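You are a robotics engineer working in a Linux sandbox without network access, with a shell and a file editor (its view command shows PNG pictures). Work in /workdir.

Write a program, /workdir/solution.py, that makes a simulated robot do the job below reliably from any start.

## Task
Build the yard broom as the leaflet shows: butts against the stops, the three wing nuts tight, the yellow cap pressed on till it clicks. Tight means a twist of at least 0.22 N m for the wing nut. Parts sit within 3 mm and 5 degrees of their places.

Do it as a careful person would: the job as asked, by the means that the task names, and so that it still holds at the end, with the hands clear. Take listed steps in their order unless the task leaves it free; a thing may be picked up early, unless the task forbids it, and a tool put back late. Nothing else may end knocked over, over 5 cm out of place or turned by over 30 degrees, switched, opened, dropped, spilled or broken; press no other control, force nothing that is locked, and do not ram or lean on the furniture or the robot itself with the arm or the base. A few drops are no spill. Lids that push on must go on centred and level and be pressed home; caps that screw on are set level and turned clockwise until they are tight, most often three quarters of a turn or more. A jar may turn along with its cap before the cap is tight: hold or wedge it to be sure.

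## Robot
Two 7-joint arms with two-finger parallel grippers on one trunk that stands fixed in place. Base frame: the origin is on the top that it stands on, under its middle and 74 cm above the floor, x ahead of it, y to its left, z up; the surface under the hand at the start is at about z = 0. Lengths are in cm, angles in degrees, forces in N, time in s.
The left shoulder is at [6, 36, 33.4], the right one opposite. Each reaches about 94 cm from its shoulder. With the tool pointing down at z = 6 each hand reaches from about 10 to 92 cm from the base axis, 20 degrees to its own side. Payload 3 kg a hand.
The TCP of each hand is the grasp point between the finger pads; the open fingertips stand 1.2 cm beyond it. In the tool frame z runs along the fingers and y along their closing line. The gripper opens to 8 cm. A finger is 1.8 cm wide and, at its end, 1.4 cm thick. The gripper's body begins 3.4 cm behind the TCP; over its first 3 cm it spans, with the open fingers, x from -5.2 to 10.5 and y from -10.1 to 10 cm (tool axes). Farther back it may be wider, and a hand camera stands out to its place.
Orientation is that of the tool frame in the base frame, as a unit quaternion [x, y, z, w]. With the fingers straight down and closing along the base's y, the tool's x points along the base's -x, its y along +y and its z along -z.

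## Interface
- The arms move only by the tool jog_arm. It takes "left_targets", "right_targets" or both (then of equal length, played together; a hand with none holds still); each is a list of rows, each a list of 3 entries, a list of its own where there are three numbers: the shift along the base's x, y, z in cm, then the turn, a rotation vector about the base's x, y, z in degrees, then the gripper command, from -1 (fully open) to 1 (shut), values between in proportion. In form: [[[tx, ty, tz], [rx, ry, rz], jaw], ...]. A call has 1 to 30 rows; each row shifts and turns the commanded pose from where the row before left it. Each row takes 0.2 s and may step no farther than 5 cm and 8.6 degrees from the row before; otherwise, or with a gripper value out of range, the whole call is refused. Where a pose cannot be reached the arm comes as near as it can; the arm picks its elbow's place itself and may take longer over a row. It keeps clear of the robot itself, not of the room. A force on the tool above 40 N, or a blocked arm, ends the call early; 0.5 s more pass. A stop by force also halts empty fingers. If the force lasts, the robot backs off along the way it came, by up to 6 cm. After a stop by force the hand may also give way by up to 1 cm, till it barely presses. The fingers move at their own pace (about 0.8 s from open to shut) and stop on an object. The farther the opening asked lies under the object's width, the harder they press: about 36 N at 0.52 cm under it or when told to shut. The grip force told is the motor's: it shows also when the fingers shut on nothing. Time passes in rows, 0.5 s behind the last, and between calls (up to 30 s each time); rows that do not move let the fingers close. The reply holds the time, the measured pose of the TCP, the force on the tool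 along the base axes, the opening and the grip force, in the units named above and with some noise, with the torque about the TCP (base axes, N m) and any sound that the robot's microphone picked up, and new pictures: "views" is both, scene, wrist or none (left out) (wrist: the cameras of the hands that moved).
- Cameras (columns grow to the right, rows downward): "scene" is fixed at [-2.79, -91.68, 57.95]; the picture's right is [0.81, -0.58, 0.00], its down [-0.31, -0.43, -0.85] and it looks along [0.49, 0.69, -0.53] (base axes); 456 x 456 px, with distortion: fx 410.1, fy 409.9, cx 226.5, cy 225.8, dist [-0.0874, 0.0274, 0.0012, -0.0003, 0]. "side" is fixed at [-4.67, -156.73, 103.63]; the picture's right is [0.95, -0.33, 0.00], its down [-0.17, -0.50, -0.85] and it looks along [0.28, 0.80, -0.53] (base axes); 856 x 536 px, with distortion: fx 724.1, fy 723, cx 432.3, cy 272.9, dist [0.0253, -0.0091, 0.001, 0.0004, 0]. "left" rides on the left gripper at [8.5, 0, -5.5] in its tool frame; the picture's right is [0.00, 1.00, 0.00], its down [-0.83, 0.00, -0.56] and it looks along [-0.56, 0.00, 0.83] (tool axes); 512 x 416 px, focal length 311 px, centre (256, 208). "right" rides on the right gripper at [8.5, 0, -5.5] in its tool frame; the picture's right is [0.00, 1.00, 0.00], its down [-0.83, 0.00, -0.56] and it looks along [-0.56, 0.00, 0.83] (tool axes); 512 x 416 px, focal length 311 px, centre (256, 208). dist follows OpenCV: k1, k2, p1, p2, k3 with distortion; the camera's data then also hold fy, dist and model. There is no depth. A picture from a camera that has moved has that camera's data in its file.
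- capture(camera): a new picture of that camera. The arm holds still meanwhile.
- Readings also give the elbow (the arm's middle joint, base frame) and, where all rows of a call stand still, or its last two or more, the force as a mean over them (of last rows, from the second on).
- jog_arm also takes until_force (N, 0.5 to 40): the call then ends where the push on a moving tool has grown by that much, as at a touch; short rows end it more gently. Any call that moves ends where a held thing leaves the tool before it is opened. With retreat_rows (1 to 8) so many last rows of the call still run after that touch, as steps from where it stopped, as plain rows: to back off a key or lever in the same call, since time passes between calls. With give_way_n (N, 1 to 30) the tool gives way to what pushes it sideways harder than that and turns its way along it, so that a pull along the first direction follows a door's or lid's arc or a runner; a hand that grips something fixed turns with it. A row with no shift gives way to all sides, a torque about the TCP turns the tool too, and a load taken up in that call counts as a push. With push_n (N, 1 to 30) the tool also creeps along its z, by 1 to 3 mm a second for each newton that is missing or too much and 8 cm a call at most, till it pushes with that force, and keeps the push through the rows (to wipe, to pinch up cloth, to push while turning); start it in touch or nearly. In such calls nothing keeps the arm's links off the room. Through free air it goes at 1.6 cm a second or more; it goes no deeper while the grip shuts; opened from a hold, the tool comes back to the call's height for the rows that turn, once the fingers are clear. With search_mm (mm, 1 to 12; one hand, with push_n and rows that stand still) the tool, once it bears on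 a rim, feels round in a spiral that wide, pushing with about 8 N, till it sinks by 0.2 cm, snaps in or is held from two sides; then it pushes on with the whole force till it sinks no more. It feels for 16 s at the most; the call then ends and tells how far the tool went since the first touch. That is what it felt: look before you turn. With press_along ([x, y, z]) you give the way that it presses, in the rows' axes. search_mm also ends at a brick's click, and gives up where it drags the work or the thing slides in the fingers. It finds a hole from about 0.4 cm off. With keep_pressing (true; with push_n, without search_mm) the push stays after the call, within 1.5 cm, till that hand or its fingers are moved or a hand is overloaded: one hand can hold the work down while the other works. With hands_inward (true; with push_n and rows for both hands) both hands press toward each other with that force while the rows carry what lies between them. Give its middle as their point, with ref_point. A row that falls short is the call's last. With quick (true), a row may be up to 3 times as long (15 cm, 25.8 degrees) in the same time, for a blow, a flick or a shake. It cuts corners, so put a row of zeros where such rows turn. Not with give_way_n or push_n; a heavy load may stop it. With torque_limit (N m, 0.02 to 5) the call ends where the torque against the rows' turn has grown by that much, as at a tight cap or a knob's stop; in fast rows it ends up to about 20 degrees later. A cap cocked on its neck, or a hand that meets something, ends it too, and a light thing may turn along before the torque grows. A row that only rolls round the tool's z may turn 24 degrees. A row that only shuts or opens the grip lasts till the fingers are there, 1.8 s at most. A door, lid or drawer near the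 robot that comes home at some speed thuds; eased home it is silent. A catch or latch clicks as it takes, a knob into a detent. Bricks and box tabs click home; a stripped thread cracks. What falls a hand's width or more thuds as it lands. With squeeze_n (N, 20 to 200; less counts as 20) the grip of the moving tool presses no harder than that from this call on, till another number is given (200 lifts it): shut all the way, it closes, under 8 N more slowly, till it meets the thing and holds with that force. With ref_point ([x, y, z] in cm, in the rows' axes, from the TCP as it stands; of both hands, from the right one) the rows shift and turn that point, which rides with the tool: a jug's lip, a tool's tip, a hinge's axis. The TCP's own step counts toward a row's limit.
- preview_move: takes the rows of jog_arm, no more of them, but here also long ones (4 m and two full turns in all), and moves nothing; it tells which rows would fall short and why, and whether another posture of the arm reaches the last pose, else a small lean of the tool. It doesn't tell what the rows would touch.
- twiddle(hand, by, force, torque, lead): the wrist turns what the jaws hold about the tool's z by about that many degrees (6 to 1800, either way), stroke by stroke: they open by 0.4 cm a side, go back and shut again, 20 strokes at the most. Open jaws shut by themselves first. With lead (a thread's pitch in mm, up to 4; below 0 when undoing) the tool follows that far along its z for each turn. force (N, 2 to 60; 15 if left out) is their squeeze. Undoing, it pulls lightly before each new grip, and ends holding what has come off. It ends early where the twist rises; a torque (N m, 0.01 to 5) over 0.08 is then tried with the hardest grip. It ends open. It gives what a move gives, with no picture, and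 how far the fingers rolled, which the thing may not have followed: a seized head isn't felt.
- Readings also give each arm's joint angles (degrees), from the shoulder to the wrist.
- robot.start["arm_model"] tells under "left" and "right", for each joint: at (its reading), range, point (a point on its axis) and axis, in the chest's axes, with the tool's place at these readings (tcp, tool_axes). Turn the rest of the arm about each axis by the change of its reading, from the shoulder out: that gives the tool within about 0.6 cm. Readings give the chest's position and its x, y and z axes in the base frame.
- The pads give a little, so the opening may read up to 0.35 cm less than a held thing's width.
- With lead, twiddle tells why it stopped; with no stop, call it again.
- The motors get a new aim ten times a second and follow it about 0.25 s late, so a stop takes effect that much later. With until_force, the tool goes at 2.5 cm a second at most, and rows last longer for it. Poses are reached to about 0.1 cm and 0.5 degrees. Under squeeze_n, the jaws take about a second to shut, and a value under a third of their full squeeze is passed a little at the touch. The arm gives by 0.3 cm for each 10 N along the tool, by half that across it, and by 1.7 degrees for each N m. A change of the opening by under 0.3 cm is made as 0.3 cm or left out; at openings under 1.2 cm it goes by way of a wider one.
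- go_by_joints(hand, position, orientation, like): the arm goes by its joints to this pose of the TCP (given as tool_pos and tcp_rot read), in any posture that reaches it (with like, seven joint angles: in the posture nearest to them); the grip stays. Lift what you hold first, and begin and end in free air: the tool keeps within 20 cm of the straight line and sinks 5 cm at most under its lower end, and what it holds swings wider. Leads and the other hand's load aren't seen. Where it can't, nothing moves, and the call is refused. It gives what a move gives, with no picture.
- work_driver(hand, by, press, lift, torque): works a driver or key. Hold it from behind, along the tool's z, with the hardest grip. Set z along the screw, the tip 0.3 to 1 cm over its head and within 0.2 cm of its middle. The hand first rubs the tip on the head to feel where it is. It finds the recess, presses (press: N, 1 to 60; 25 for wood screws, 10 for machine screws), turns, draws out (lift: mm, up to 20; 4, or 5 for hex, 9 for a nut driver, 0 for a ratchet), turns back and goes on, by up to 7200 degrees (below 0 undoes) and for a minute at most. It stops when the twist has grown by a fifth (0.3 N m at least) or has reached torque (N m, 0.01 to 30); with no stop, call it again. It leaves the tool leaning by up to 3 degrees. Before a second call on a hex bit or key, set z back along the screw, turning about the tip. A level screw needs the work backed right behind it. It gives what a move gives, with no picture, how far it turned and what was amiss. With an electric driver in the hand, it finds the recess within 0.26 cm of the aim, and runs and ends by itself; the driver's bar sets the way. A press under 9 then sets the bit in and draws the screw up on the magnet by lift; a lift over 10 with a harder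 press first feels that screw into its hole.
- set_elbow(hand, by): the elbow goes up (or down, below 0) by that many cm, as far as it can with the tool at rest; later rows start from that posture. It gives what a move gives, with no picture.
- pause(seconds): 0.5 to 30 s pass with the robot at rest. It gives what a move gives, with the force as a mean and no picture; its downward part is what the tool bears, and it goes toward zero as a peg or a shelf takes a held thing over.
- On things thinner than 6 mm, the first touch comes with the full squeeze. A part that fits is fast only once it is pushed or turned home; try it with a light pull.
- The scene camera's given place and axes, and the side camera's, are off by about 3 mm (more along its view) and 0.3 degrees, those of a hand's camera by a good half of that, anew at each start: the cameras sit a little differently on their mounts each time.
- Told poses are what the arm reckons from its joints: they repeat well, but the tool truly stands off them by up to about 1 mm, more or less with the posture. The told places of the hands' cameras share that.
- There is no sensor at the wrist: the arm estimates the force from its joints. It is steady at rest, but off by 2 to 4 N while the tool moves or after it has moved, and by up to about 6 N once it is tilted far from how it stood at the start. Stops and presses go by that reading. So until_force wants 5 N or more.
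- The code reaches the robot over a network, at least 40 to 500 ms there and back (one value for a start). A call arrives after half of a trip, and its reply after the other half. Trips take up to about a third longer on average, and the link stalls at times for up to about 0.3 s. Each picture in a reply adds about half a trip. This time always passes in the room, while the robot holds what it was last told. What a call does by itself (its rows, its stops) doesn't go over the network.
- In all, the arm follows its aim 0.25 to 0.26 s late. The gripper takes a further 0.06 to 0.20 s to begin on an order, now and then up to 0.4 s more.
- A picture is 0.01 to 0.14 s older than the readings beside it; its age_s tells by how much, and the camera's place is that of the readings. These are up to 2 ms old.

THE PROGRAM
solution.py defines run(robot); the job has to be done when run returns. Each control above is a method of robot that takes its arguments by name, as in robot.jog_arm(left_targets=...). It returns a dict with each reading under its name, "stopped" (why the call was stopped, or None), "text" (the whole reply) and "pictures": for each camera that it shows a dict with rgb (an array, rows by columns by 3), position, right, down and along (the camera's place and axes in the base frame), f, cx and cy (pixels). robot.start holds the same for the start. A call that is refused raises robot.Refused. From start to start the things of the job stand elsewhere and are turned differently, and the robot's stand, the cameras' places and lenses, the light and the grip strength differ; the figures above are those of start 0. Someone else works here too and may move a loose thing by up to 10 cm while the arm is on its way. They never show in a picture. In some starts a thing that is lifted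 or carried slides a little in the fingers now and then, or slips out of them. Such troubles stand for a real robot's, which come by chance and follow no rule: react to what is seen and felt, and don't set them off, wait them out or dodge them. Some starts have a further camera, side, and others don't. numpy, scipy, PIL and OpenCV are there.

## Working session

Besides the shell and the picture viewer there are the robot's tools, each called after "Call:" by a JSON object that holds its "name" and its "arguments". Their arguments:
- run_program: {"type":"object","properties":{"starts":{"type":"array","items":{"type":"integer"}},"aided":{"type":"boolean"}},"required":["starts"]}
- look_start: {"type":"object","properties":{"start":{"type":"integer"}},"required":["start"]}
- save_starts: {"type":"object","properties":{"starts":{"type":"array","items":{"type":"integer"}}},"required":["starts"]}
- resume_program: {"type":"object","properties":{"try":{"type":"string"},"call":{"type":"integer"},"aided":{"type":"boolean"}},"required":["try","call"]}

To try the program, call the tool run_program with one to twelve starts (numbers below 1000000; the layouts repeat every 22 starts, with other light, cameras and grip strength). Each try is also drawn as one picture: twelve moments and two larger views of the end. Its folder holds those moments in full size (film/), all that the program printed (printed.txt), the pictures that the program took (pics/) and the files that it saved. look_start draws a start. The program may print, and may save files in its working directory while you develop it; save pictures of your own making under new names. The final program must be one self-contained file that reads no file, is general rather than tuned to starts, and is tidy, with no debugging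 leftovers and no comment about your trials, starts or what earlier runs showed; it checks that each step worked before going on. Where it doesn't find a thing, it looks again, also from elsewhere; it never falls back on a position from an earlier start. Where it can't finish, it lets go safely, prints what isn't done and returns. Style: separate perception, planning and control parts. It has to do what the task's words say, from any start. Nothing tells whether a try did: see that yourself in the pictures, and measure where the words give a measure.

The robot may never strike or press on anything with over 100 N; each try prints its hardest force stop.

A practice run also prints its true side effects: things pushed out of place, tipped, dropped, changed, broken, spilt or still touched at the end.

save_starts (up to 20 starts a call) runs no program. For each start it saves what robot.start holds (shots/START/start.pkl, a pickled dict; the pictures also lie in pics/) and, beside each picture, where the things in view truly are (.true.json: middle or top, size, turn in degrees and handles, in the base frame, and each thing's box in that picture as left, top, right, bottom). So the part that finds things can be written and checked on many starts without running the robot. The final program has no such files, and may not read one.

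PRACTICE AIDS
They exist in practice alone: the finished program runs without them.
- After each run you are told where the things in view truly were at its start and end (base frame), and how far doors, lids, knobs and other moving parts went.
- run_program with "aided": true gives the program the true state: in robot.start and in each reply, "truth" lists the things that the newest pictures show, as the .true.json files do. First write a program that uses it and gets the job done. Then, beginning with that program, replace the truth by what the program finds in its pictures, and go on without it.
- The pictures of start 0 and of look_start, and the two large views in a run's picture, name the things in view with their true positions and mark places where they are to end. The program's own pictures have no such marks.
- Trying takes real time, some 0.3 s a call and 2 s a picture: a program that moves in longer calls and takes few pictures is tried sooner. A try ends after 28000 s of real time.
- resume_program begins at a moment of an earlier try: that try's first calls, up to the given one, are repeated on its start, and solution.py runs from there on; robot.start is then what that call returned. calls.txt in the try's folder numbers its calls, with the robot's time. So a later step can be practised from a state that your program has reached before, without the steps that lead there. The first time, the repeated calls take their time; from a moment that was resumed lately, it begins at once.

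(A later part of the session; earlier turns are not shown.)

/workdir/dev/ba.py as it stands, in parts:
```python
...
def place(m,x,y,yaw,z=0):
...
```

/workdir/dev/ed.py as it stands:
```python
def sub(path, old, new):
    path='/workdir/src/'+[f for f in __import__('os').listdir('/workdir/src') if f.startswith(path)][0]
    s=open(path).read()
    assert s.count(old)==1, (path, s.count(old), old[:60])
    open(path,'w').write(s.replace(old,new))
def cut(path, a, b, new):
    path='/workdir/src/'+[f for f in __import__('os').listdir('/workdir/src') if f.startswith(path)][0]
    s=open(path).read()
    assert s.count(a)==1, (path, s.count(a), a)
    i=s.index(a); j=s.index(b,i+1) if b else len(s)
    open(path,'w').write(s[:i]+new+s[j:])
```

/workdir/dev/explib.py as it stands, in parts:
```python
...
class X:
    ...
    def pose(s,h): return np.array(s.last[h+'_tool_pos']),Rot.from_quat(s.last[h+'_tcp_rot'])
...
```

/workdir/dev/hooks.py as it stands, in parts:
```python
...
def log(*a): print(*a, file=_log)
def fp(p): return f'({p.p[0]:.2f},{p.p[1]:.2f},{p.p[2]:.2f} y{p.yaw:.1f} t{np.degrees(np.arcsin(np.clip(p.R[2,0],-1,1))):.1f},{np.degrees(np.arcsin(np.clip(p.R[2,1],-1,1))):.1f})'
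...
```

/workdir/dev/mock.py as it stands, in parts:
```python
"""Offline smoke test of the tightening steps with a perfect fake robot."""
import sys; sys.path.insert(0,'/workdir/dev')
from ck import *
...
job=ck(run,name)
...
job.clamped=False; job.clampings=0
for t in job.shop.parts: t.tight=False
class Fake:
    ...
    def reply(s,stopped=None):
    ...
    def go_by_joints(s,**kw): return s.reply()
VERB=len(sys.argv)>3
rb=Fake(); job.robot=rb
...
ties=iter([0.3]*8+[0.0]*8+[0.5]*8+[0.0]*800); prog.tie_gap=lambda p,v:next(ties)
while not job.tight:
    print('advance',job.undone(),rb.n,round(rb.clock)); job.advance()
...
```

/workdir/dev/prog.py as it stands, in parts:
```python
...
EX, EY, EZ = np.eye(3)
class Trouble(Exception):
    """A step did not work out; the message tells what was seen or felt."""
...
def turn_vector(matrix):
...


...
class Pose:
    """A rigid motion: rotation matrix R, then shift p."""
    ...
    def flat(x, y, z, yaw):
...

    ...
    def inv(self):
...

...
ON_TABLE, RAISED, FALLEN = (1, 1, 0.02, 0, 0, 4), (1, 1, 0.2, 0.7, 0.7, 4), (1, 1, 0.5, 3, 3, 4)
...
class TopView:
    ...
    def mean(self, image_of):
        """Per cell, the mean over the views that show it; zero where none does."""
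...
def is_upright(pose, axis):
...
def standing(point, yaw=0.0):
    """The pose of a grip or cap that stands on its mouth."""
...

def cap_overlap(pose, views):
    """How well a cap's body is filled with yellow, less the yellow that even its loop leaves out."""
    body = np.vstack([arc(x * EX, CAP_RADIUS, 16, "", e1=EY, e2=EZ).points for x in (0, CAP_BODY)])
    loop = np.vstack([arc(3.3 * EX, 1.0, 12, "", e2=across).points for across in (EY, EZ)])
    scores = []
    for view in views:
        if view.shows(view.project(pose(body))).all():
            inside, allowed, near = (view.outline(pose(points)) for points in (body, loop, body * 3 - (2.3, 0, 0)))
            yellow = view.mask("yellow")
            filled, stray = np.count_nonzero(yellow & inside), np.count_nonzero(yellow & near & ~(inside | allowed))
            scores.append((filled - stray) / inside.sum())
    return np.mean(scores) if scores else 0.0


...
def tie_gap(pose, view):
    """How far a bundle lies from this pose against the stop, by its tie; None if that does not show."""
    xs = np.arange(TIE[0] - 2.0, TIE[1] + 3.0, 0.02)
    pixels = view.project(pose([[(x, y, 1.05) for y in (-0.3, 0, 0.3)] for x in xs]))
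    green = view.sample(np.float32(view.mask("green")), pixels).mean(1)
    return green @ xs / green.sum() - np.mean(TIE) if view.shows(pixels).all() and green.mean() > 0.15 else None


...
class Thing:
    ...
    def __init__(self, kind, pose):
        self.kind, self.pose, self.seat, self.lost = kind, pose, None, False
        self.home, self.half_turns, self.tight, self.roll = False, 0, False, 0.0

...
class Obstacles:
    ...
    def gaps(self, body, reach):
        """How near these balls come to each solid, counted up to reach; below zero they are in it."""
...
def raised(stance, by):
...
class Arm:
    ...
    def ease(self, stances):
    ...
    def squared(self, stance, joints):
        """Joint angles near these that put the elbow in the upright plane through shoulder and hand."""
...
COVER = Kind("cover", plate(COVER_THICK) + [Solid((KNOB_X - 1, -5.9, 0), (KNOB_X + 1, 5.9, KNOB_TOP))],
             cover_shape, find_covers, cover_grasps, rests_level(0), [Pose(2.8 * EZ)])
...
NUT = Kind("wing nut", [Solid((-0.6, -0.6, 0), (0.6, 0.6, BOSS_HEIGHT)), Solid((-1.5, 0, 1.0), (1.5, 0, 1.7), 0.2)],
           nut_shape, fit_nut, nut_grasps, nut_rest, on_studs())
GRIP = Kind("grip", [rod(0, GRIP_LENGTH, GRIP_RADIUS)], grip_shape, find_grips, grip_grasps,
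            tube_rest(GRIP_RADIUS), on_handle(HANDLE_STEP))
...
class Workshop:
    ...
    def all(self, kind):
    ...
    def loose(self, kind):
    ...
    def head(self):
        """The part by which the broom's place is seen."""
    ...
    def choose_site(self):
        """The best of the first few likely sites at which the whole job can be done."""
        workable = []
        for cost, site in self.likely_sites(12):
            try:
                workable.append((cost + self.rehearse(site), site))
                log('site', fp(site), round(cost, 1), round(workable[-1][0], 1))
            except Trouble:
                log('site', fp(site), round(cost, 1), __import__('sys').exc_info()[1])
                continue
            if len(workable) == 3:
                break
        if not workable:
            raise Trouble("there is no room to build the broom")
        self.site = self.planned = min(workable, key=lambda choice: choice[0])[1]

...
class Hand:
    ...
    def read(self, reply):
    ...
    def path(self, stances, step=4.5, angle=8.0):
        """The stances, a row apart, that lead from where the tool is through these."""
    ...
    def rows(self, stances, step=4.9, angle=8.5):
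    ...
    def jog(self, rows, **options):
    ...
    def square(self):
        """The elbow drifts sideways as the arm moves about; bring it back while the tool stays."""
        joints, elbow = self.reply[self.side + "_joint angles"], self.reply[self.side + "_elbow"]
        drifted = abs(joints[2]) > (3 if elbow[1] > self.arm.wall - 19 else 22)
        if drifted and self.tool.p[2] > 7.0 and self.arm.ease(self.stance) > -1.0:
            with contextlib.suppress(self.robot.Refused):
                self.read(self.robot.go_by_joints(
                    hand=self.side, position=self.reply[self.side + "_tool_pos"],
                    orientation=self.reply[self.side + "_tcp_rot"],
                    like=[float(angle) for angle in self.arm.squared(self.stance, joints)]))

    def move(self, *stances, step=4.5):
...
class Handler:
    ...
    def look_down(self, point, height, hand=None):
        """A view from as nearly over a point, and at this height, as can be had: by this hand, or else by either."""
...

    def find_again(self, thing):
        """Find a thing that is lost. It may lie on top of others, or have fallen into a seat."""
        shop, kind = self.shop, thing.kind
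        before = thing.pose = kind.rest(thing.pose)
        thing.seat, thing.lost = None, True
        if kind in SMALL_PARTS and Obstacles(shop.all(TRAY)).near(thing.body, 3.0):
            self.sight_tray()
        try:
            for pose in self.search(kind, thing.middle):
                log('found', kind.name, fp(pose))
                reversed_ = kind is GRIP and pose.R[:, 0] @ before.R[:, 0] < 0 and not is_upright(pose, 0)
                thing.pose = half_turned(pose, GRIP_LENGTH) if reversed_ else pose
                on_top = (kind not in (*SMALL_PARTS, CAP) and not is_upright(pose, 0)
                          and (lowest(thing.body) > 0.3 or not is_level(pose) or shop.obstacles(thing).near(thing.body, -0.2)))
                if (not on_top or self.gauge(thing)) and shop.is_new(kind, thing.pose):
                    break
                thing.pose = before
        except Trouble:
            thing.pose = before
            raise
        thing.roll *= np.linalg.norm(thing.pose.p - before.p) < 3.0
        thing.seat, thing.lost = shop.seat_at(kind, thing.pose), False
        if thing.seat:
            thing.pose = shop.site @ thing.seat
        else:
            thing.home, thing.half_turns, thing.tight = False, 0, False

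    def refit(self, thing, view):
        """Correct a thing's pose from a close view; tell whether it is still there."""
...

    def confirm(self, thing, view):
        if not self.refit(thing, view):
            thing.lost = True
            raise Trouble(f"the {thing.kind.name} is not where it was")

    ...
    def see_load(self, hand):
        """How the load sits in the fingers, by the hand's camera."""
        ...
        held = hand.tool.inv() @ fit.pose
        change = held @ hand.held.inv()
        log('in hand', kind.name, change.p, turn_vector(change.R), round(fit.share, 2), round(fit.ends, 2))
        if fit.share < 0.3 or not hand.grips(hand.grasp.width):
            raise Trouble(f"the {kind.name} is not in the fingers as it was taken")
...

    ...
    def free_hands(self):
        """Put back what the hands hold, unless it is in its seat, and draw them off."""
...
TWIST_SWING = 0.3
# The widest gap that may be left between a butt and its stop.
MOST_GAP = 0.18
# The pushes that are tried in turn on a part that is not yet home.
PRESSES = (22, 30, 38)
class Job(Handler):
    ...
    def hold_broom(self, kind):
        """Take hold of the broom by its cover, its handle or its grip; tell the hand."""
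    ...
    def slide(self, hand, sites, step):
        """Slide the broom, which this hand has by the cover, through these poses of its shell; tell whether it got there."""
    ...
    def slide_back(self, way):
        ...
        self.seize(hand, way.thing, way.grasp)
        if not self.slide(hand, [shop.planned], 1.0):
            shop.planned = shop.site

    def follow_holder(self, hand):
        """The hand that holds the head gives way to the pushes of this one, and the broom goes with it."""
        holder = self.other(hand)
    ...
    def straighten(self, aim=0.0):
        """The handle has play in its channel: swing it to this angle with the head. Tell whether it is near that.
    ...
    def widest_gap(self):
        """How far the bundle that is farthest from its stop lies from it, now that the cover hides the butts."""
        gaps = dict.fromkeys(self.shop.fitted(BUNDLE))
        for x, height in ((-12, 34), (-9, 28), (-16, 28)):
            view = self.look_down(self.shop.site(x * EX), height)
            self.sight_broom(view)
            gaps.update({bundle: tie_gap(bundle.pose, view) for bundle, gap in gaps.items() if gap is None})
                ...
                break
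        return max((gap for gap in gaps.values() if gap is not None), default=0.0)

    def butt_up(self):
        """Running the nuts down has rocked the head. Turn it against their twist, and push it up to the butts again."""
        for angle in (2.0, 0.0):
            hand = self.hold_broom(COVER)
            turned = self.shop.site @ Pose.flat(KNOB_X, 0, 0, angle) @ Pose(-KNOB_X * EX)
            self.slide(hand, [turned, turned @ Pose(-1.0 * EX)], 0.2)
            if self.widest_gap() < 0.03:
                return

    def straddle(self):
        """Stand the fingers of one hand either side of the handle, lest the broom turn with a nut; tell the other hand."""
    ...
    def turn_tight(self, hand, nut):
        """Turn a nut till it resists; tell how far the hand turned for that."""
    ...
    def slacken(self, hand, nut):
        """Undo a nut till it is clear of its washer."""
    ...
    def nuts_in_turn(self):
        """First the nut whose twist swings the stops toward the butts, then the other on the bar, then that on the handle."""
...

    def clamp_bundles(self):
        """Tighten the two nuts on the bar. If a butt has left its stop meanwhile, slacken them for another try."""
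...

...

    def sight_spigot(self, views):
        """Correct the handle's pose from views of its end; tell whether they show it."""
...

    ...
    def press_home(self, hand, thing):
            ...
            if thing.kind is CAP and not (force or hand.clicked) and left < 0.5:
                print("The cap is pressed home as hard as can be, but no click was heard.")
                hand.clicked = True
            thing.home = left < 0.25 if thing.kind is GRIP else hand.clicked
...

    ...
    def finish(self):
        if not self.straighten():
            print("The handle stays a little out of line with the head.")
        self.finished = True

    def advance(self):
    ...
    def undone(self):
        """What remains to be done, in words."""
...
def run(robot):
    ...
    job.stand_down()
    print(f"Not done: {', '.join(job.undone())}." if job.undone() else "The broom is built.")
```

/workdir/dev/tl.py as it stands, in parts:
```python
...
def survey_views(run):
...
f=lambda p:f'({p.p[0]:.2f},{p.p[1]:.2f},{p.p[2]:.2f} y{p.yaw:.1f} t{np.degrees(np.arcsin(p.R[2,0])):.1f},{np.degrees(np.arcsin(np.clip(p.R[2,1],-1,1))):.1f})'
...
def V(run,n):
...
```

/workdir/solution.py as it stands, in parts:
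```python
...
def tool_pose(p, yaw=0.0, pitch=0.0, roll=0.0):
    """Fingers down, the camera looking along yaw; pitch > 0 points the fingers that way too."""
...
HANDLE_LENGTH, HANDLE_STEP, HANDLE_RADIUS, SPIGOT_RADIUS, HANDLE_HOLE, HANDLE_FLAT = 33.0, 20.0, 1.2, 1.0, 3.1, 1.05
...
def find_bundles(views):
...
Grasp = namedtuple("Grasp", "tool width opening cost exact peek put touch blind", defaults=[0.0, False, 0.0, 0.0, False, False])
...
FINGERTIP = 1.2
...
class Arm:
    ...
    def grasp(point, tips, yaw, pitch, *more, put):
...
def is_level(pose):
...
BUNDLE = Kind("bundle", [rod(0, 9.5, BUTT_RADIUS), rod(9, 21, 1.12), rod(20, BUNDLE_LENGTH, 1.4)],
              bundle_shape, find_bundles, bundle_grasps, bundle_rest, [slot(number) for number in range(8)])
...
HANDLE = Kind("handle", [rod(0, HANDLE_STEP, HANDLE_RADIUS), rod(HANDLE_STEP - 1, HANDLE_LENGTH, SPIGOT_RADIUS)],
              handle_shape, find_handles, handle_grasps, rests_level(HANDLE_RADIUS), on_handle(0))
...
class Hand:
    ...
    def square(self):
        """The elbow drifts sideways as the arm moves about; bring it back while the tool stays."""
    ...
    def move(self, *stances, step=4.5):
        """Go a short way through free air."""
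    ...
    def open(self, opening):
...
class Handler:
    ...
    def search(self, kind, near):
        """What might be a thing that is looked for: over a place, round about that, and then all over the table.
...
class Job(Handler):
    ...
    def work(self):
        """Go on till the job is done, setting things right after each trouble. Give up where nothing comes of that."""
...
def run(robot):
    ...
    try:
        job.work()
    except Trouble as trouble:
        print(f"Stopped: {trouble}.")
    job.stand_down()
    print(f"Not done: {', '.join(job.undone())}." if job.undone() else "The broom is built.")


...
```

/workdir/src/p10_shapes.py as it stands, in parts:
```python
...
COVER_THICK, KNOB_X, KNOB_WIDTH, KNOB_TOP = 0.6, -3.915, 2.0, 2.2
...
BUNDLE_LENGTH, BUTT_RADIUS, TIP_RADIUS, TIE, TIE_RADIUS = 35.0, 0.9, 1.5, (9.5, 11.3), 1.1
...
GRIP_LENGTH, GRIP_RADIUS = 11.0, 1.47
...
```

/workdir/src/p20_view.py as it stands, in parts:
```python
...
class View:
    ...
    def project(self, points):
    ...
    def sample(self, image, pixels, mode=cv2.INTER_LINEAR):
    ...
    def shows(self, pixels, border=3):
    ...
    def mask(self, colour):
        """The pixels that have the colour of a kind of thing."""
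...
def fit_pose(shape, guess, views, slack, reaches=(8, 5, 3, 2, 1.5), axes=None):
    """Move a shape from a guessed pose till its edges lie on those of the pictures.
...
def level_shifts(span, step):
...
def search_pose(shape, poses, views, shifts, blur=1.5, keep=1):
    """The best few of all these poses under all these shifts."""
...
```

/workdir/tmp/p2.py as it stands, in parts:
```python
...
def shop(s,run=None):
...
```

View /workdir/tmp/m.png

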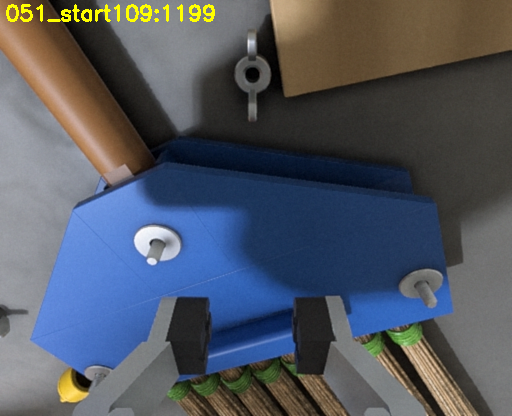

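```bash
cd /workdir && grep -n "def floors" -A16 src/p40*.py; grep -n "def failures_at" -A6 src/p40*.py; grep -n "^ON_TABLE\|^RAISED\|ON_TABLE, " src/*.py | head -3; grep -n "def half_turned" -A5 src/*.py; grep -n "MOST_GAP\|\.tight\|clampings\|\.clamped" src/*.py | cut -c1-140
```

```text
685:    def floors(self, spot):
686-        """The heights on which a small thing near this spot may lie. A nut may have fallen on its stud."""
687-        on_stud = self.fitted(WASHER) and np.linalg.norm((self.site(STUDS) - spot)[:, :2], axis=1).min() < 1.5
688-        return {self.floor(spot + 1.5 * level(yaw)) for yaw in range(0, 360, 45)} | ({THREAD_START} if on_stud else set())
689-
690-    def over_fan(self, points):
691-        """Which of these points are over the bundles of the broom, or nearly. What falls between those is past reach."""
692-        local = self.site.inv()(points)
693-        return (np.abs(local[..., 0] + 21) < 16.5) & (np.abs(local[..., 1]) < 17)
694-
695-    def on_work_place(self, points):
696-        """Which of these points lie on the tray or on the open table before and beside the leaflet."""
697-        local = self.one(LEAFLET).pose.inv()(points * (1, 1, 0))
698-        fixed = Obstacles([thing for thing in self.fixtures if thing.kind not in (TRAY, LEAFLET)])
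699-        return (fixed.clearances(points) > 0.7) & ((local[:, 0] < -0.5) | (np.abs(local[:, 1]) > LEAFLET_HALF + 2))
700-
701-    def vacant(self, points):
827:    def failures_at(self, spot):
828-        return sum(np.linalg.norm((stance[:3] - spot)[:2]) < 1.5 for _, stance in self.refused)
829-
830-    def picks(self, thing, pose, exact=False, without=(), also=(), under=np.inf):
831-        """The arms and grasps, under a cost, by which a thing at this pose can be taken, were some things gone or others there."""
832-        obstacles = self.obstacles(thing, *without, also=also)
833-        askew = thing.kind not in (GRIP, CAP) and not is_level(pose) or thing.kind in (GRIP, CAP) and abs(pose.R[2, 0]) > 0.09
src/p30_find.py:5:ON_TABLE, RAISED, FALLEN = (1, 1, 0.02, 0, 0, 4), (1, 1, 0.2, 0.7, 0.7, 4), (1, 1, 0.5, 3, 3, 4)
src/p30_find.py:67:def half_turned(pose, length=0.0):
src/p30_find.py-68-    """The pose end for end, of a thing that reaches this far along its x."""
src/p30_find.py-69-    return pose @ Pose.flat(length, 0, 0, 180)
src/p30_find.py-70-
src/p30_find.py-71-
src/p30_find.py-72-def is_upright(pose, axis):
src/p40_plan.py:42:        self.home, self.half_turns, self.tight, self.roll = False, 0, False, 0.0
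src/p60_handle.py:163:            thing.home, thing.half_turns, thing.tight = False, 0, False
src/p70_job.py:12:MOST_GAP = 0.18
src/p70_job.py:22:        self.butts_home = self.clamped = self.tight = self.finished = False
src/p70_job.py:23:        self.clampings = 0
src/p70_job.py:338:        nut.tight = True
src/p70_job.py:358:        nut.tight = False
src/p70_job.py:369:        if not any(nut.tight for nut in nuts):
src/p70_job.py:375:        gap, self.clampings = self.widest_gap(), self.clampings + 1
src/p70_job.py:376:        self.clamped = gap < MOST_GAP or self.clampings == 3
src/p70_job.py:377:        if not self.clamped:
src/p70_job.py:382:        elif gap >= MOST_GAP:
src/p70_job.py:394:                self.tight = True
src/p70_job.py:538:        way = shop.way_back(1.5 if self.tight and shop.loose(GRIP) else 6.0)
src/p70_job.py:543:        if not shop.loose(NUT) and not self.tight:
src/p70_job.py:544:            return self.tighten() if self.clamped else self.clamp_bundles()
src/p70_job.py:565:        steps = (bool(self.shop.site), self.butts_home, self.clamped, self.tight)
src/p70_job.py:573:                + ["butts to bring to the stops"] * (not self.butts_home) + ["wing nuts to tighten"] * (not self.tight)
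```

```bash
cd /workdir && cat > tmp/e2.py <<'EOF'
import sys; sys.path.insert(0,'/workdir/dev')
from ed import *
sub('p50','''        """The elbow drifts sideways as the arm moves about; bring it back while the tool stays."""
        joints, elbow = self.reply[self.side + "_joint angles"], self.reply[self.side + "_elbow"]
        drifted = abs(joints[2]) > (3 if elbow[1] > self.arm.wall - 19 else 22)
        if drifted and self.tool.p[2] > 7.0 and self.arm.ease(self.stance) > -1.0:
            with contextlib.suppress(self.robot.Refused):
                self.read(self.robot.go_by_joints(
                    hand=self.side, position=self.reply[self.side + "_tool_pos"],
                    orientation=self.reply[self.side + "_tcp_rot"],
                    like=[float(angle) for angle in self.arm.squared(self.stance, joints)]))
''','''        """The elbow drifts sideways as the arm moves about; bring it back. The tool sways with that, so it is lifted for it."""
        drift, stance = abs(self.reply[self.side + "_joint angles"][2]), self.stance
        by_wall = self.reply[self.side + "_elbow"][1] > self.arm.wall - 19
        if drift < (3 if by_wall else 22) or stance[2] < 7.0 or self.arm.ease(stance) < -1.0:
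            return
        above = raised(stance, min(drift / 4, 17.0 - stance[2]))
        lifted = above[2] > stance[2] + 2.0 and self.arm.ease(above) > -1.0
        if lifted:
            self.jog(self.rows([above]))
        like = self.arm.squared(self.stance, self.reply[self.side + "_joint angles"])
        with contextlib.suppress(self.robot.Refused):
            self.read(self.robot.go_by_joints(hand=self.side, position=self.reply[self.side + "_tool_pos"],
                                              orientation=self.reply[self.side + "_tcp_rot"], like=[float(x) for x in like]))
        if lifted:
            self.jog(self.rows([stance]))
''')
sub('p30','''    """How far a bundle lies from this pose against the stop, by its tie; None if that does not show."""
    xs = np.arange(TIE[0] - 2.0, TIE[1] + 3.0, 0.02)
    pixels = view.project(pose([[(x, y, 1.05) for y in (-0.3, 0, 0.3)] for x in xs]))
    green = view.sample(np.float32(view.mask("green")), pixels).mean(1)
    return green @ xs / green.sum() - np.mean(TIE) if view.shows(pixels).all() and green.mean() > 0.15 else None
''','''    """How far a bundle lies from this pose against the stop, by its tie, up to 3 cm; None if that place does not show."""
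    xs = np.arange(TIE[0] - 2.0, TIE[1] + 3.0, 0.02)
    pixels = view.project(pose([[(x, y, 1.05) for y in (-0.3, 0, 0.3)] for x in xs]))
    green = view.sample(np.float32(view.mask("green")), pixels).mean(1)
    if not view.shows(pixels).all():
        return None
    return green @ xs / green.sum() - np.mean(TIE) if green.mean() > 0.05 else 3.0
''')
sub('p30','''def cap_overlap(pose, views):''','''def fit_faint_grip(pose, views):
    """The best fit of a grip near this pose."""
    middle, upright = Pose(GRIP_LENGTH / 2 * EX), is_upright(pose, 0)
    poses = [pose] if upright else [pose @ middle @ Pose.flat(0, 0, 0, yaw) @ middle.inv() for yaw in range(-9, 10, 3)]
    guess, = search_pose(grip_shape, poses, views, level_shifts(3.0, 0.2), 2.0)
    return fit_pose(grip_shape, guess, views, (0.02, 1, 1, 0, 0, 0) if upright else ON_TABLE)


def cap_overlap(pose, views):''')
sub('p40','''        self.kind, self.pose, self.seat, self.lost = kind, pose, None, False
''','''        self.kind, self.pose, self.seat, self.lost, self.faint = kind, pose, None, False, False
''')
sub('p60','''        except Trouble:
            thing.pose = before
            raise
''','''        except Trouble:
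            thing.pose = before
            if kind is not GRIP or not self.sight_faintly(thing):
                raise
''')
sub('p60','''    def find_again(self, thing):''','''    def sight_faintly(self, grip):
        """The black grip hardly shows in the arm's shadow, so less will do where it was last known to be."""
        fit = fit_faint_grip(grip.pose, [self.look_down(grip.middle + aside * EY, 36) for aside in (0, 10, -10)])
        log('faint', fp(fit.pose), round(fit.share, 2))
        grip.faint = fit.share > 0.42
        if grip.faint:
            grip.pose = fit.pose
        return grip.faint

    def find_again(self, thing):''')
sub('p60','''    def confirm(self, thing, view):
        if not self.refit(thing, view):
''','''    def confirm(self, thing, view):
        faint, thing.faint = thing.faint, False
        if not self.refit(thing, view) and not faint:
''')
sub('p70','''# The widest gap that may be left between a butt and its stop.
MOST_GAP = 0.18
''','''# The widest gap that may be left between a butt and its stop, and how often the bundles are clamped to get under it.
MOST_GAP, MOST_CLAMPINGS = 0.2, 4
''')
sub('p70','''        self.clampings = 0
''','''        self.clampings, self.flaws = 0, []
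''')
sub('p70','''        if not self.slide(hand, [shop.planned], 1.0):
            shop.planned = shop.site
''','''        if not self.slide(hand, [shop.planned], 1.0):
            shop.planned = shop.site
        if self.tight:
            self.check_butts()
''')
sub('p70','''        """How far the bundle that is farthest from its stop lies from it, now that the cover hides the butts."""
''','''        """How far the bundle that is farthest from its stop lies from it, now that the cover hides the butts.

        The cover has play on its studs, so ties that seem nearer to it than they can be give the zero.
        """
''')
sub('p70','''        return max((gap for gap in gaps.values() if gap is not None), default=0.0)
''','''        seen = sorted(gap for gap in gaps.values() if gap is not None)
        if len(seen) < 2:
            raise Trouble("the ties of the bundles do not show")
        return seen[-1] - min(seen[1], 0.0)
''')
sub('p70','''        for angle in (2.0, 0.0):
            hand = self.hold_broom(COVER)
            turned = self.shop.site @ Pose.flat(KNOB_X, 0, 0, angle) @ Pose(-KNOB_X * EX)
            self.slide(hand, [turned, turned @ Pose(-1.0 * EX)], 0.2)
            if self.widest_gap() < 0.03:
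                return
''','''        push, gap = 1.0, np.inf
        for angle in (2.0, 0.0, 0.0, 0.0, 0.0):
            hand = self.hold_broom(COVER)
            turned = self.shop.site @ Pose.flat(KNOB_X, 0, 0, angle) @ Pose(-KNOB_X * EX)
            self.slide(hand, [turned, turned @ Pose(-push * EX)], 0.2)
            before, gap = gap, self.widest_gap()
            if gap < 0.13 or before - 0.04 < gap < MOST_GAP:
                return
            push = np.clip(2.5 * gap, 1.0, 2.0)
''')
cut('p70','    def clamp_bundles(self):','    def sight_spigot(self, views):','''    def check_butts(self):
        """If a butt has left its stop since the bundles were clamped, slacken the nuts for another try."""
        if self.clampings < MOST_CLAMPINGS and self.widest_gap() > MOST_GAP:
            self.clamped = self.tight = False
            hand = self.straddle()
            for nut in reversed(self.nuts_in_turn()):
                if nut.tight:
                    self.slacken(hand, nut)
            self.free_hands()

    def clamp_bundles(self):
        """Tighten the two nuts on the bar."""
        nuts = self.nuts_in_turn()[:2]
        if not any(nut.tight for nut in nuts):
            self.butt_up()
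        hand = self.straddle()
        for nut in nuts:
            self.turn_tight(hand, nut)
        self.free_hands()
        self.clamped, self.clampings = True, self.clampings + 1
        self.check_butts()

    def tighten(self):
        """Tighten the nut on the handle, then go round all three till none gives.

        The fingers slip round a tight nut by some 35 degrees, till they meet its wings.
        """
        hand, nuts = self.straddle(), self.nuts_in_turn()
        self.turn_tight(hand, nuts[2])
        for _ in range(4):
            if max([self.turn_tight(hand, nut) for nut in nuts]) < 70:
                break
        else:
            raise Trouble("the wing nuts do not stay tight")
        self.free_hands()
        self.tight = True
        if not self.way_back():
            self.check_butts()

    def way_back(self):
        """The slide, if one is called for, that takes the broom back to its place. Half clamped, it would shed bundles."""
        if self.tight:
            return self.shop.way_back(1.5 * self.clampings if self.shop.loose(GRIP) else 6.0)
        return None if self.clampings or any(nut.tight for nut in self.shop.all(NUT)) else self.shop.way_back(6.0)

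''')
sub('p70','''        way = shop.way_back(1.5 if self.tight and shop.loose(GRIP) else 6.0)
''','''        way = self.way_back()
''')
sub('p70','''        if self.tight:
            self.check_butts()
''','''        if self.tight and shop.loose(GRIP):
            self.check_butts()
''')
sub('p70','''                print("The cap is pressed home as hard as can be, but no click was heard.")
''','''                self.flaws.append("the cap is pressed home, but no click was heard")
''')
sub('p70','''        if not self.straighten():
            print("The handle stays a little out of line with the head.")
        self.finished = True
''','''        """Set the handle straight, and take a last look at the bundles."""
        straight, gap = self.straighten(), self.widest_gap()
        self.flaws += ["the handle stays out of line with the head"] * (not straight)
        self.flaws += [f"a butt stays {10 * gap:.0f} mm off its stop"] * bool(gap > 1.5 * MOST_GAP)
        self.finished = True
''')
sub('p70','''    print(f"Not done: {', '.join(job.undone())}." if job.undone() else "The broom is built.")''','''    left = job.undone() + job.flaws
    print(f"Not done: {', '.join(left)}." if left else "The broom is built.")''')
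EOF
python3 tmp/e2.py && python3 build.py && sed -i 's/^for t in job.shop.parts: t.tight=False/job.flaws=[]\nfor t in job.shop.parts: t.tight=t.faint=False\nfor t in job.shop.fixtures: t.faint=False/; s/^ties=.*/ties=iter([0.3,0,0,0,0,0,0,0]+[0.0]*8+[0.0]*8+[0.5]*8+[0.0]*800); prog.tie_gap=lambda p,v:next(ties)/; s/^while not job.tight:/while not job.tight or job.way_back():/' dev/mock.py && echo "job.finish(); print(job.flaws)" >> dev/mock.py && python3 dev/mock.py 049_start136 p23 2>&1 | grep -v "width\|stud\|ASKEW" | cut -c1-150; cat > tmp/g3.py <<'EOF'
import sys; sys.path.insert(0,'/workdir/dev')
from tl import *
vs=[V('051_start109',n) for n in (66,69,72)]
for p in (Pose.flat(77.27,61.41,1.47,-165),Pose.flat(75.27,63.41,1.47,-160),Pose.flat(77.27,70.41,1.47,-165),Pose.flat(80.27,52.41,1.47,-165),Pose.flat(76,66,1.47,100),standing(np.array([72,68,0.]))):
    t=time.time(); x=fit_faint_grip(p,vs); print(f(p),f(x.pose),round(x.share,2),round(time.time()-t,1))
EOF
python3 tmp/g3.py
```

```text
advance ['1 grip to fit', '1 cap to fit', 'wing nuts to tighten', 'handle to set straight'] 0 0
    TIES [0.3, 0.0, 0.0, 0.0, 0.0, 0.0, 0.0, 0.0] 0
    TIES [0.0, 0.0, 0.0, 0.0, 0.0, 0.0, 0.0, 0.0] 0
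    tight after 0 27.119306015349196 [0 0 0] 1.35 (41.23,13.25,0.00 y94.6 t0.0,0.0)
    tight after 0 27.329138226327302 [0 0 0] 1.35 (41.23,13.25,0.00 y94.6 t0.0,0.0)
    TIES [0.0, 0.0, 0.0, 0.0, 0.0, 0.0, 0.0, 0.0] 0
advance ['1 grip to fit', '1 cap to fit', 'wing nuts to tighten', 'handle to set straight'] 141 253
    tight after 0 27.32398366143653 [0 0 0] 1.35 (41.23,13.25,0.00 y94.6 t0.0,0.0)
    tight after 0 27.265126927869062 [0 0 0] 1.35 (41.23,13.25,0.00 y94.6 t0.0,0.0)
    tight after 0 26.170080185674024 [0 0 0] 1.35 (41.23,13.25,0.00 y94.6 t0.0,0.0)
    tight after 0 27.81036148787115 [0 0 0] 1.35 (41.23,13.25,0.00 y94.6 t0.0,0.0)
advance ['1 grip to fit', '1 cap to fit', 'handle to set straight'] 259 444
    TIES [0.5, 0.5, 0.5, 0.5, 0.5, 0.5, 0.5, 0.5] 0
advance ['1 grip to fit', '1 cap to fit', 'wing nuts to tighten', 'handle to set straight'] 409 700
    TIES [0.0, 0.0, 0.0, 0.0, 0.0, 0.0, 0.0, 0.0] 0
    tight after 0 28.24339283018412 [0 0 0] 1.35 (40.97,14.99,0.00 y96.0 t0.0,0.0)
    tight after 0 27.10985965882537 [0 0 0] 1.35 (40.97,14.99,0.00 y96.0 t0.0,0.0)
    TIES [0.0, 0.0, 0.0, 0.0, 0.0, 0.0, 0.0, 0.0] 0
advance ['1 grip to fit', '1 cap to fit', 'wing nuts to tighten', 'handle to set straight'] 530 910
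    tight after 0 27.542868552144995 [0 0 0] 1.35 (40.97,14.99,0.00 y96.0 t0.0,0.0)
    tight after 0 27.78164214964434 [0 0 0] 1.35 (40.97,14.99,0.00 y96.0 t0.0,0.0)
    tight after 0 28.054157208086508 [0 0 0] 1.35 (40.97,14.99,0.00 y96.0 t0.0,0.0)
    tight after 0 27.788231339448487 [0 0 0] 1.35 (40.97,14.99,0.00 y96.0 t0.0,0.0)
    TIES [0.0, 0.0, 0.0, 0.0, 0.0, 0.0, 0.0, 0.0] 0
OK 652 1112 2
    TIES [0.0, 0.0, 0.0, 0.0, 0.0, 0.0, 0.0, 0.0] 0
[]
(77.27,61.41,1.47 y-165.0 t0.0,0.0) (77.39,62.45,1.47 y-164.3 t0.0,0.0) 0.54 0.2
(75.27,63.41,1.47 y-160.0 t0.0,0.0) (77.39,62.45,1.47 y-164.3 t0.0,0.0) 0.54 0.2
(77.27,70.41,1.47 y-165.0 t0.0,0.0) (78.30,67.86,1.47 y-174.6 t0.0,0.0) 0.13 0.2
(80.27,52.41,1.47 y-165.0 t0.0,0.0) (81.77,49.15,1.47 y-165.4 t0.0,0.0) 0.16 0.2
(76.00,66.00,1.47 y100.0 t0.0,0.0) (75.66,62.88,1.47 y93.8 t0.0,0.0) 0.02 0.2
(72.00,68.00,0.00 y0.0 t90.0,0.0) (69.26,64.75,-0.00 y0.0 t90.0,0.0) 0.11 0.0
```

```bash
cd /workdir; python3 build.py final; wc solution.py; awk 'length>130' solution.py | wc -l; python3 - <<'EOF'
import ast,re,tokenize,io,collections
src=open('/workdir/solution.py').read(); tree=ast.parse(src)
words=collections.Counter(re.findall(r'[A-Za-z_]\w*',src))
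for n in ast.walk(tree):
    if isinstance(n,(ast.FunctionDef,ast.ClassDef)) and words[n.name]<2 and not n.name.startswith('__'): print('unused def',n.name)
    if isinstance(n,ast.Import):
        for a in n.names:
            if words[(a.asname or a.name).split('.')[0]]<2: print('unused import',a.name)
    if isinstance(n,ast.ImportFrom):
        for a in n.names:
            if words[a.asname or a.name]<2: print('unused import',a.name)
for n in tree.body:
    if isinstance(n,ast.Assign):
        for t in ast.walk(n.targets[0]):
            if isinstance(t,ast.Name) and words[t.id]<2: print('unused const',t.id)
for fn in ast.walk(tree):
    if isinstance(fn,ast.FunctionDef):
        st={x.id for x in ast.walk(fn) if isinstance(x,ast.Name) and isinstance(x.ctx,ast.Store)}|{a.arg for a in fn.args.args}
        ld={x.id for x in ast.walk(fn) if isinstance(x,ast.Name) and isinstance(x.ctx,ast.Load)}
        u=st-ld-{'_','self','cls'}
        if u: print('unused local',fn.name,u)
print([w for w in ('open(','pickle','truth','traceback','log(','sys.') if re.search(r'(?<![\w.])'+re.escape(w),src)])
for t in tokenize.generate_tokens(io.StringIO(src).readline):
    if t.type==tokenize.COMMENT and '====' not in t.string: print(t.start[0],t.string)
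print(ast.get_docstring(tree))
EOF
grep -n -i "trial\|start [0-9]\|layout\|earlier run\|debug\|TODO" solution.py
```

```text
  3251  21090 171396 solution.py
6
unused local ring_shape {'eye'}
unused local bar_shape {'eye'}
unused local tray_shape {'eye'}
unused local washer_shape {'eye'}
unused local leaflet_shape {'eye'}
unused local shell_grasps {'pose'}
unused local cover_grasps {'pose'}
unused local bundle_grasps {'pose'}
unused local handle_grasps {'pose'}
unused local see_load {'change'}
['open(']
99 # Shapes of the things. Each is a function of the eye's place, in the thing's own axes,
100 # and lists the edges that show from there. The named cue is stronger on an edge's left.
105 # Shell and cover: origin on the underside, x toward the handle.
111 # The patch that the bundles cover beside the head, and its height.
113 # Clamp bar: origin on its top face, y along it. The tray's origin is its middle, x toward the bar.
118 # Bundle, handle, grip and cap: x along the axis, from the butt, the thick end or the mouth.
123 # Wing nut: origin on its underside, z along the thread, the wings along x. Lying on both wings, its thread dips.
127 # The leaflet's board: origin at the middle of its foot, x away from the reader.
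318 # Perception
558 # How far a fit may stray, in shift and turn, by what the thing lies on.
1016 # Planning. A stance is a tool pose as six numbers: x, y, z, yaw, pitch and roll.
1019 # A solid is a box with a pad round it, in a thing's axes turned by yaw.
1022 # A grasp: the tool's pose in the thing's axes, the width between the fingers and their opening
1023 # before. An exact one is fit for assembly. The hand first looks from peek farther on the camera's
1024 # side, and it sets the thing down with the pitch put, which may tip the thing over. With touch,
1025 # the fingertips go on down till they meet what the thing lies on. A blind one takes what it finds
1026 # between the fingers. Shut fingers drag a thing.
1028 # A transfer takes a thing to a target on the table or, with a seat, into the broom.
1036 # How far the plans keep an arm from the rest of the robot: as a rule, and where nothing else will do.
1038 # How much of the room that is kept round an arm's links can be given up.
1042 # The angle by which the handle's hole may be off the top, and the stroke that rolls the handle a quarter turn.
1485 # The room that the broom takes, and that which the hands need round and over it.
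1493 # The leaflet's steps: what is fitted, how many of it, and the room that must be free for it.
2107 # Control
2643 # The job
2646 # Half turns that bring a started nut near its washer, and the twist (N m) that it is tightened with.
2648 # The angle by which that twist swings the handle in the head.
2650 # The widest gap that may be left between a butt and its stop, and how often the bundles are clamped to get under it.
2652 # The pushes that are tried in turn on a part that is not yet home.
Build the yard broom of the leaflet with two arms and their hand cameras.

Lengths are in cm, angles in degrees, forces in N. The file has five parts: the
shapes of the things, perception, planning, control, and the steps of the job.
```

```bash
cd /workdir && cat > tmp/e3.py <<'EOF'
import sys; sys.path.insert(0,'/workdir/dev')
from ed import *
sub('p60','''        change = held @ hand.held.inv()
        log('in hand', kind.name, change.p, turn_vector(change.R), round(fit.share, 2), round(fit.ends, 2))
''','''        log('in hand', kind.name, (held @ hand.held.inv()).p, turn_vector((held @ hand.held.inv()).R), round(fit.share, 2), round(fit.ends, 2))
''')
EOF
python3 tmp/e3.py; python3 build.py final; grep -n "[^.]open(" solution.py; awk 'length>130{print FILENAME": "FNR": "length}' solution.py; awk 'length>130' solution.py; python3 - <<'EOF'
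import ast
t=ast.parse(open('/workdir/solution.py').read())
# anything left that only fed the stripped lines?
for fn in ast.walk(t):
    if isinstance(fn,(ast.If,ast.For,ast.While,ast.With,ast.Try)) and not fn.body: print('empty',fn.lineno)
print('ok')
EOF
diff <(grep -v "^\s*\(log\|dump_shop\|checkpoint\)(" dev/prog.py) solution.py && echo same; grep -n "log(\|dump_shop\|checkpoint(" solution.py
```

```text
2238:    def open(self, opening):
solution.py: 731: 136
solution.py: 1328: 134
solution.py: 1525: 136
solution.py: 1589: 134
solution.py: 1840: 131
solution.py: 1849: 131
        green = green + view.sample(np.float32(view.mask("green")), view.project(ridge)).mean(1) * view.shows(view.project(ridge[:, 1]))
    """Across any diameter of a washer that lies level, off centre if it lies close to something; across the level one if it leans."""
    return is_level(pose) and np.all(off < {BUNDLE.name: (2.2, 0.6, 0.6), HANDLE.name: (2.0, 1.0, 0.9)}.get(kind.name, (0.6, 0.6, 0.9)))
                  [Grasp(tool_pose((x, 0, FINGERTIP - 0.65), yaw), 2 * SPIGOT_RADIUS, 3.6) for x in (29, 26, 23) for yaw in (180, 0)])
        """The arms and grasps, under a cost, by which a thing at this pose can be taken, were some things gone or others there."""
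        grasps = [grasp._replace(peek=grasp.peek * exact) for grasp in grasps if grasp.cost < under and (grasp.exact or not exact)]
ok
same
397:                "warm": lambda: 90 * np.log((red + 20) / (blue + 20)),
406:            red, green, blue = np.moveaxis(np.log(cv2.GaussianBlur(self.rgb, (0, 0), 0.8) + 6), -1, 0)
764:    shades = np.log(view.sample(view.cue("light"), view.project(handle(points))) + 6)
780:            shades, wood = np.log(view.sample(view.cue("light"), pixels) + 6), view.sample(view.mask("warm"), pixels[3:])
786:    shade = np.log(view.cue("light") + 6)
842:    shade = cv2.GaussianBlur(np.log(view.cue("light") + 15), (0, 0), 1.0)
```

```bash
cd /workdir && cat > tmp/e4.py <<'EOF'
import sys; sys.path.insert(0,'/workdir/dev')
from ed import *
sub('p30','''        green = green + view.sample(np.float32(view.mask("green")), view.project(ridge)).mean(1) * view.shows(view.project(ridge[:, 1]))
''','''        pixels = view.project(ridge)
        green = green + view.sample(np.float32(view.mask("green")), pixels).mean(1) * view.shows(pixels[:, 1])
''')
sub('p40','''"""Across any diameter of a washer that lies level, off centre if it lies close to something; across the level one if it leans."""''',
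 '''"""Across any diameter of a level washer, off centre if it lies close to something; across the level one if it leans."""''')
sub('p40','''    return is_level(pose) and np.all(off < {BUNDLE.name: (2.2, 0.6, 0.6), HANDLE.name: (2.0, 1.0, 0.9)}.get(kind.name, (0.6, 0.6, 0.9)))
''','''    slack = {BUNDLE.name: (2.2, 0.6, 0.6), HANDLE.name: (2.0, 1.0, 0.9)}.get(kind.name, (0.6, 0.6, 0.9))
    return is_level(pose) and np.all(off < slack)
''')
sub('p40','''[Grasp(tool_pose((x, 0, FINGERTIP - 0.65), yaw), 2 * SPIGOT_RADIUS, 3.6) for x in (29, 26, 23) for yaw in (180, 0)])''',
'''[Grasp(tool_pose((x, 0, FINGERTIP - 0.65), yaw), 2 * SPIGOT_RADIUS, 3.6)
                   for x in (29, 26, 23) for yaw in (180, 0)])''')
sub('p40','''"""The arms and grasps, under a cost, by which a thing at this pose can be taken, were some things gone or others there."""''',
 '''"""The arms and grasps, under a cost, that can take a thing at this pose, were some things gone or others there."""''')
sub('p40','''        grasps = [grasp._replace(peek=grasp.peek * exact) for grasp in grasps if grasp.cost < under and (grasp.exact or not exact)]
''','''        grasps = [grasp._replace(peek=grasp.peek * exact) for grasp in grasps
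                  if grasp.cost < under and (grasp.exact or not exact)]
''')
sub('p70','''        job.work()
    except Trouble as trouble:
        print(f"Stopped: {trouble}.")
''','''        job.work()
    except Exception as error:
        print(f"Stopped: {error}.")
''')
EOF
python3 tmp/e4.py; python3 build.py final; sed -n 722,738p solution.py; awk 'length>130' solution.py | wc -l; python3 dev/mock.py 049_start136 p23 2>&1 | tail -3; tail -14 solution.py
cat > tmp/sq.py <<'EOF'
import sys; sys.argv=['x','049_start136','p23']
src=open('/workdir/dev/mock.py').read().split('while not job.tight')[0].replace("[0]*7","[0,10,40,100,0,50,0]")
exec(src); VERB=True
h=job.hands[0]; h.move(np.array([40,30,9,0,0,0.])) if False else None
rb.p['left']=np.array([40,30,9.]); rb.R['left']=prog.tool_pose((0,0,0),0).R; h.read(rb.reply()); h.square()
EOF
python3 tmp/sq.py; python3 - <<'EOF'
import sys; sys.path.insert(0,'/workdir/dev')
from tl import *
vs=survey_views('051_start140'); print(len(find_bundles(vs)))
EOF
```

```text
                 for guess in TopView(views, z).matches(stencil, range(0, 180, 3), 0.35, 8)[:4]]
    return good(fits, 0.65)[:1]


def on_its_tie(fit, views):
    """A fit of a bundle slid along to where the tie shows, for the sticks look alike all along."""
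    xs = np.arange(-1.0, 22.0, 0.1)
    ridge, green = fit.pose([[(x, y, 0.9) for y in (-0.4, 0, 0.4)] for x in xs]), 0
    for view in views:
        pixels = view.project(ridge)
        green = green + view.sample(np.float32(view.mask("green")), pixels).mean(1) * view.shows(pixels[:, 1])
    green = ndimage.uniform_filter1d(green, 17)
    if green.max() < 0.3:
        hidden = not any(view.shows(view.project(fit.pose([(x, 0, 1.0) for x in TIE]))).all() for view in views)
        return fit._replace(share=fit.share * hidden)
    off = xs[np.argmax(green)] - np.mean(TIE)
    return fit if abs(off) < 0.6 else fit._replace(pose=fit.pose @ Pose(off * EX))
0
    ASKEW 0.1
    TIES [0.0, 0.0, 0.0, 0.0, 0.0, 0.0, 0.0, 0.0] 0
[]
                self.shop.refused.clear()
            elif steps > MOST_MOVES / 2:
                raise Trouble("moving things about leads nowhere")


def run(robot):
    job = Job(robot)
    try:
        job.work()
    except Exception as error:
        print(f"Stopped: {error}.")
    job.stand_down()
    left = job.undone() + job.flaws
    print(f"Not done: {', '.join(left)}." if left else "The broom is built.")
1 left 2 [40.   30.   16.99] 180 4.6 {}
2 left 2 [40. 30.  9.] 180 4.6 {}
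8
```

```bash
cd /workdir && rm -rf src_052 && cp -r src src_052 && cp solution.py solution_052.py
```

```text
(no output)
```

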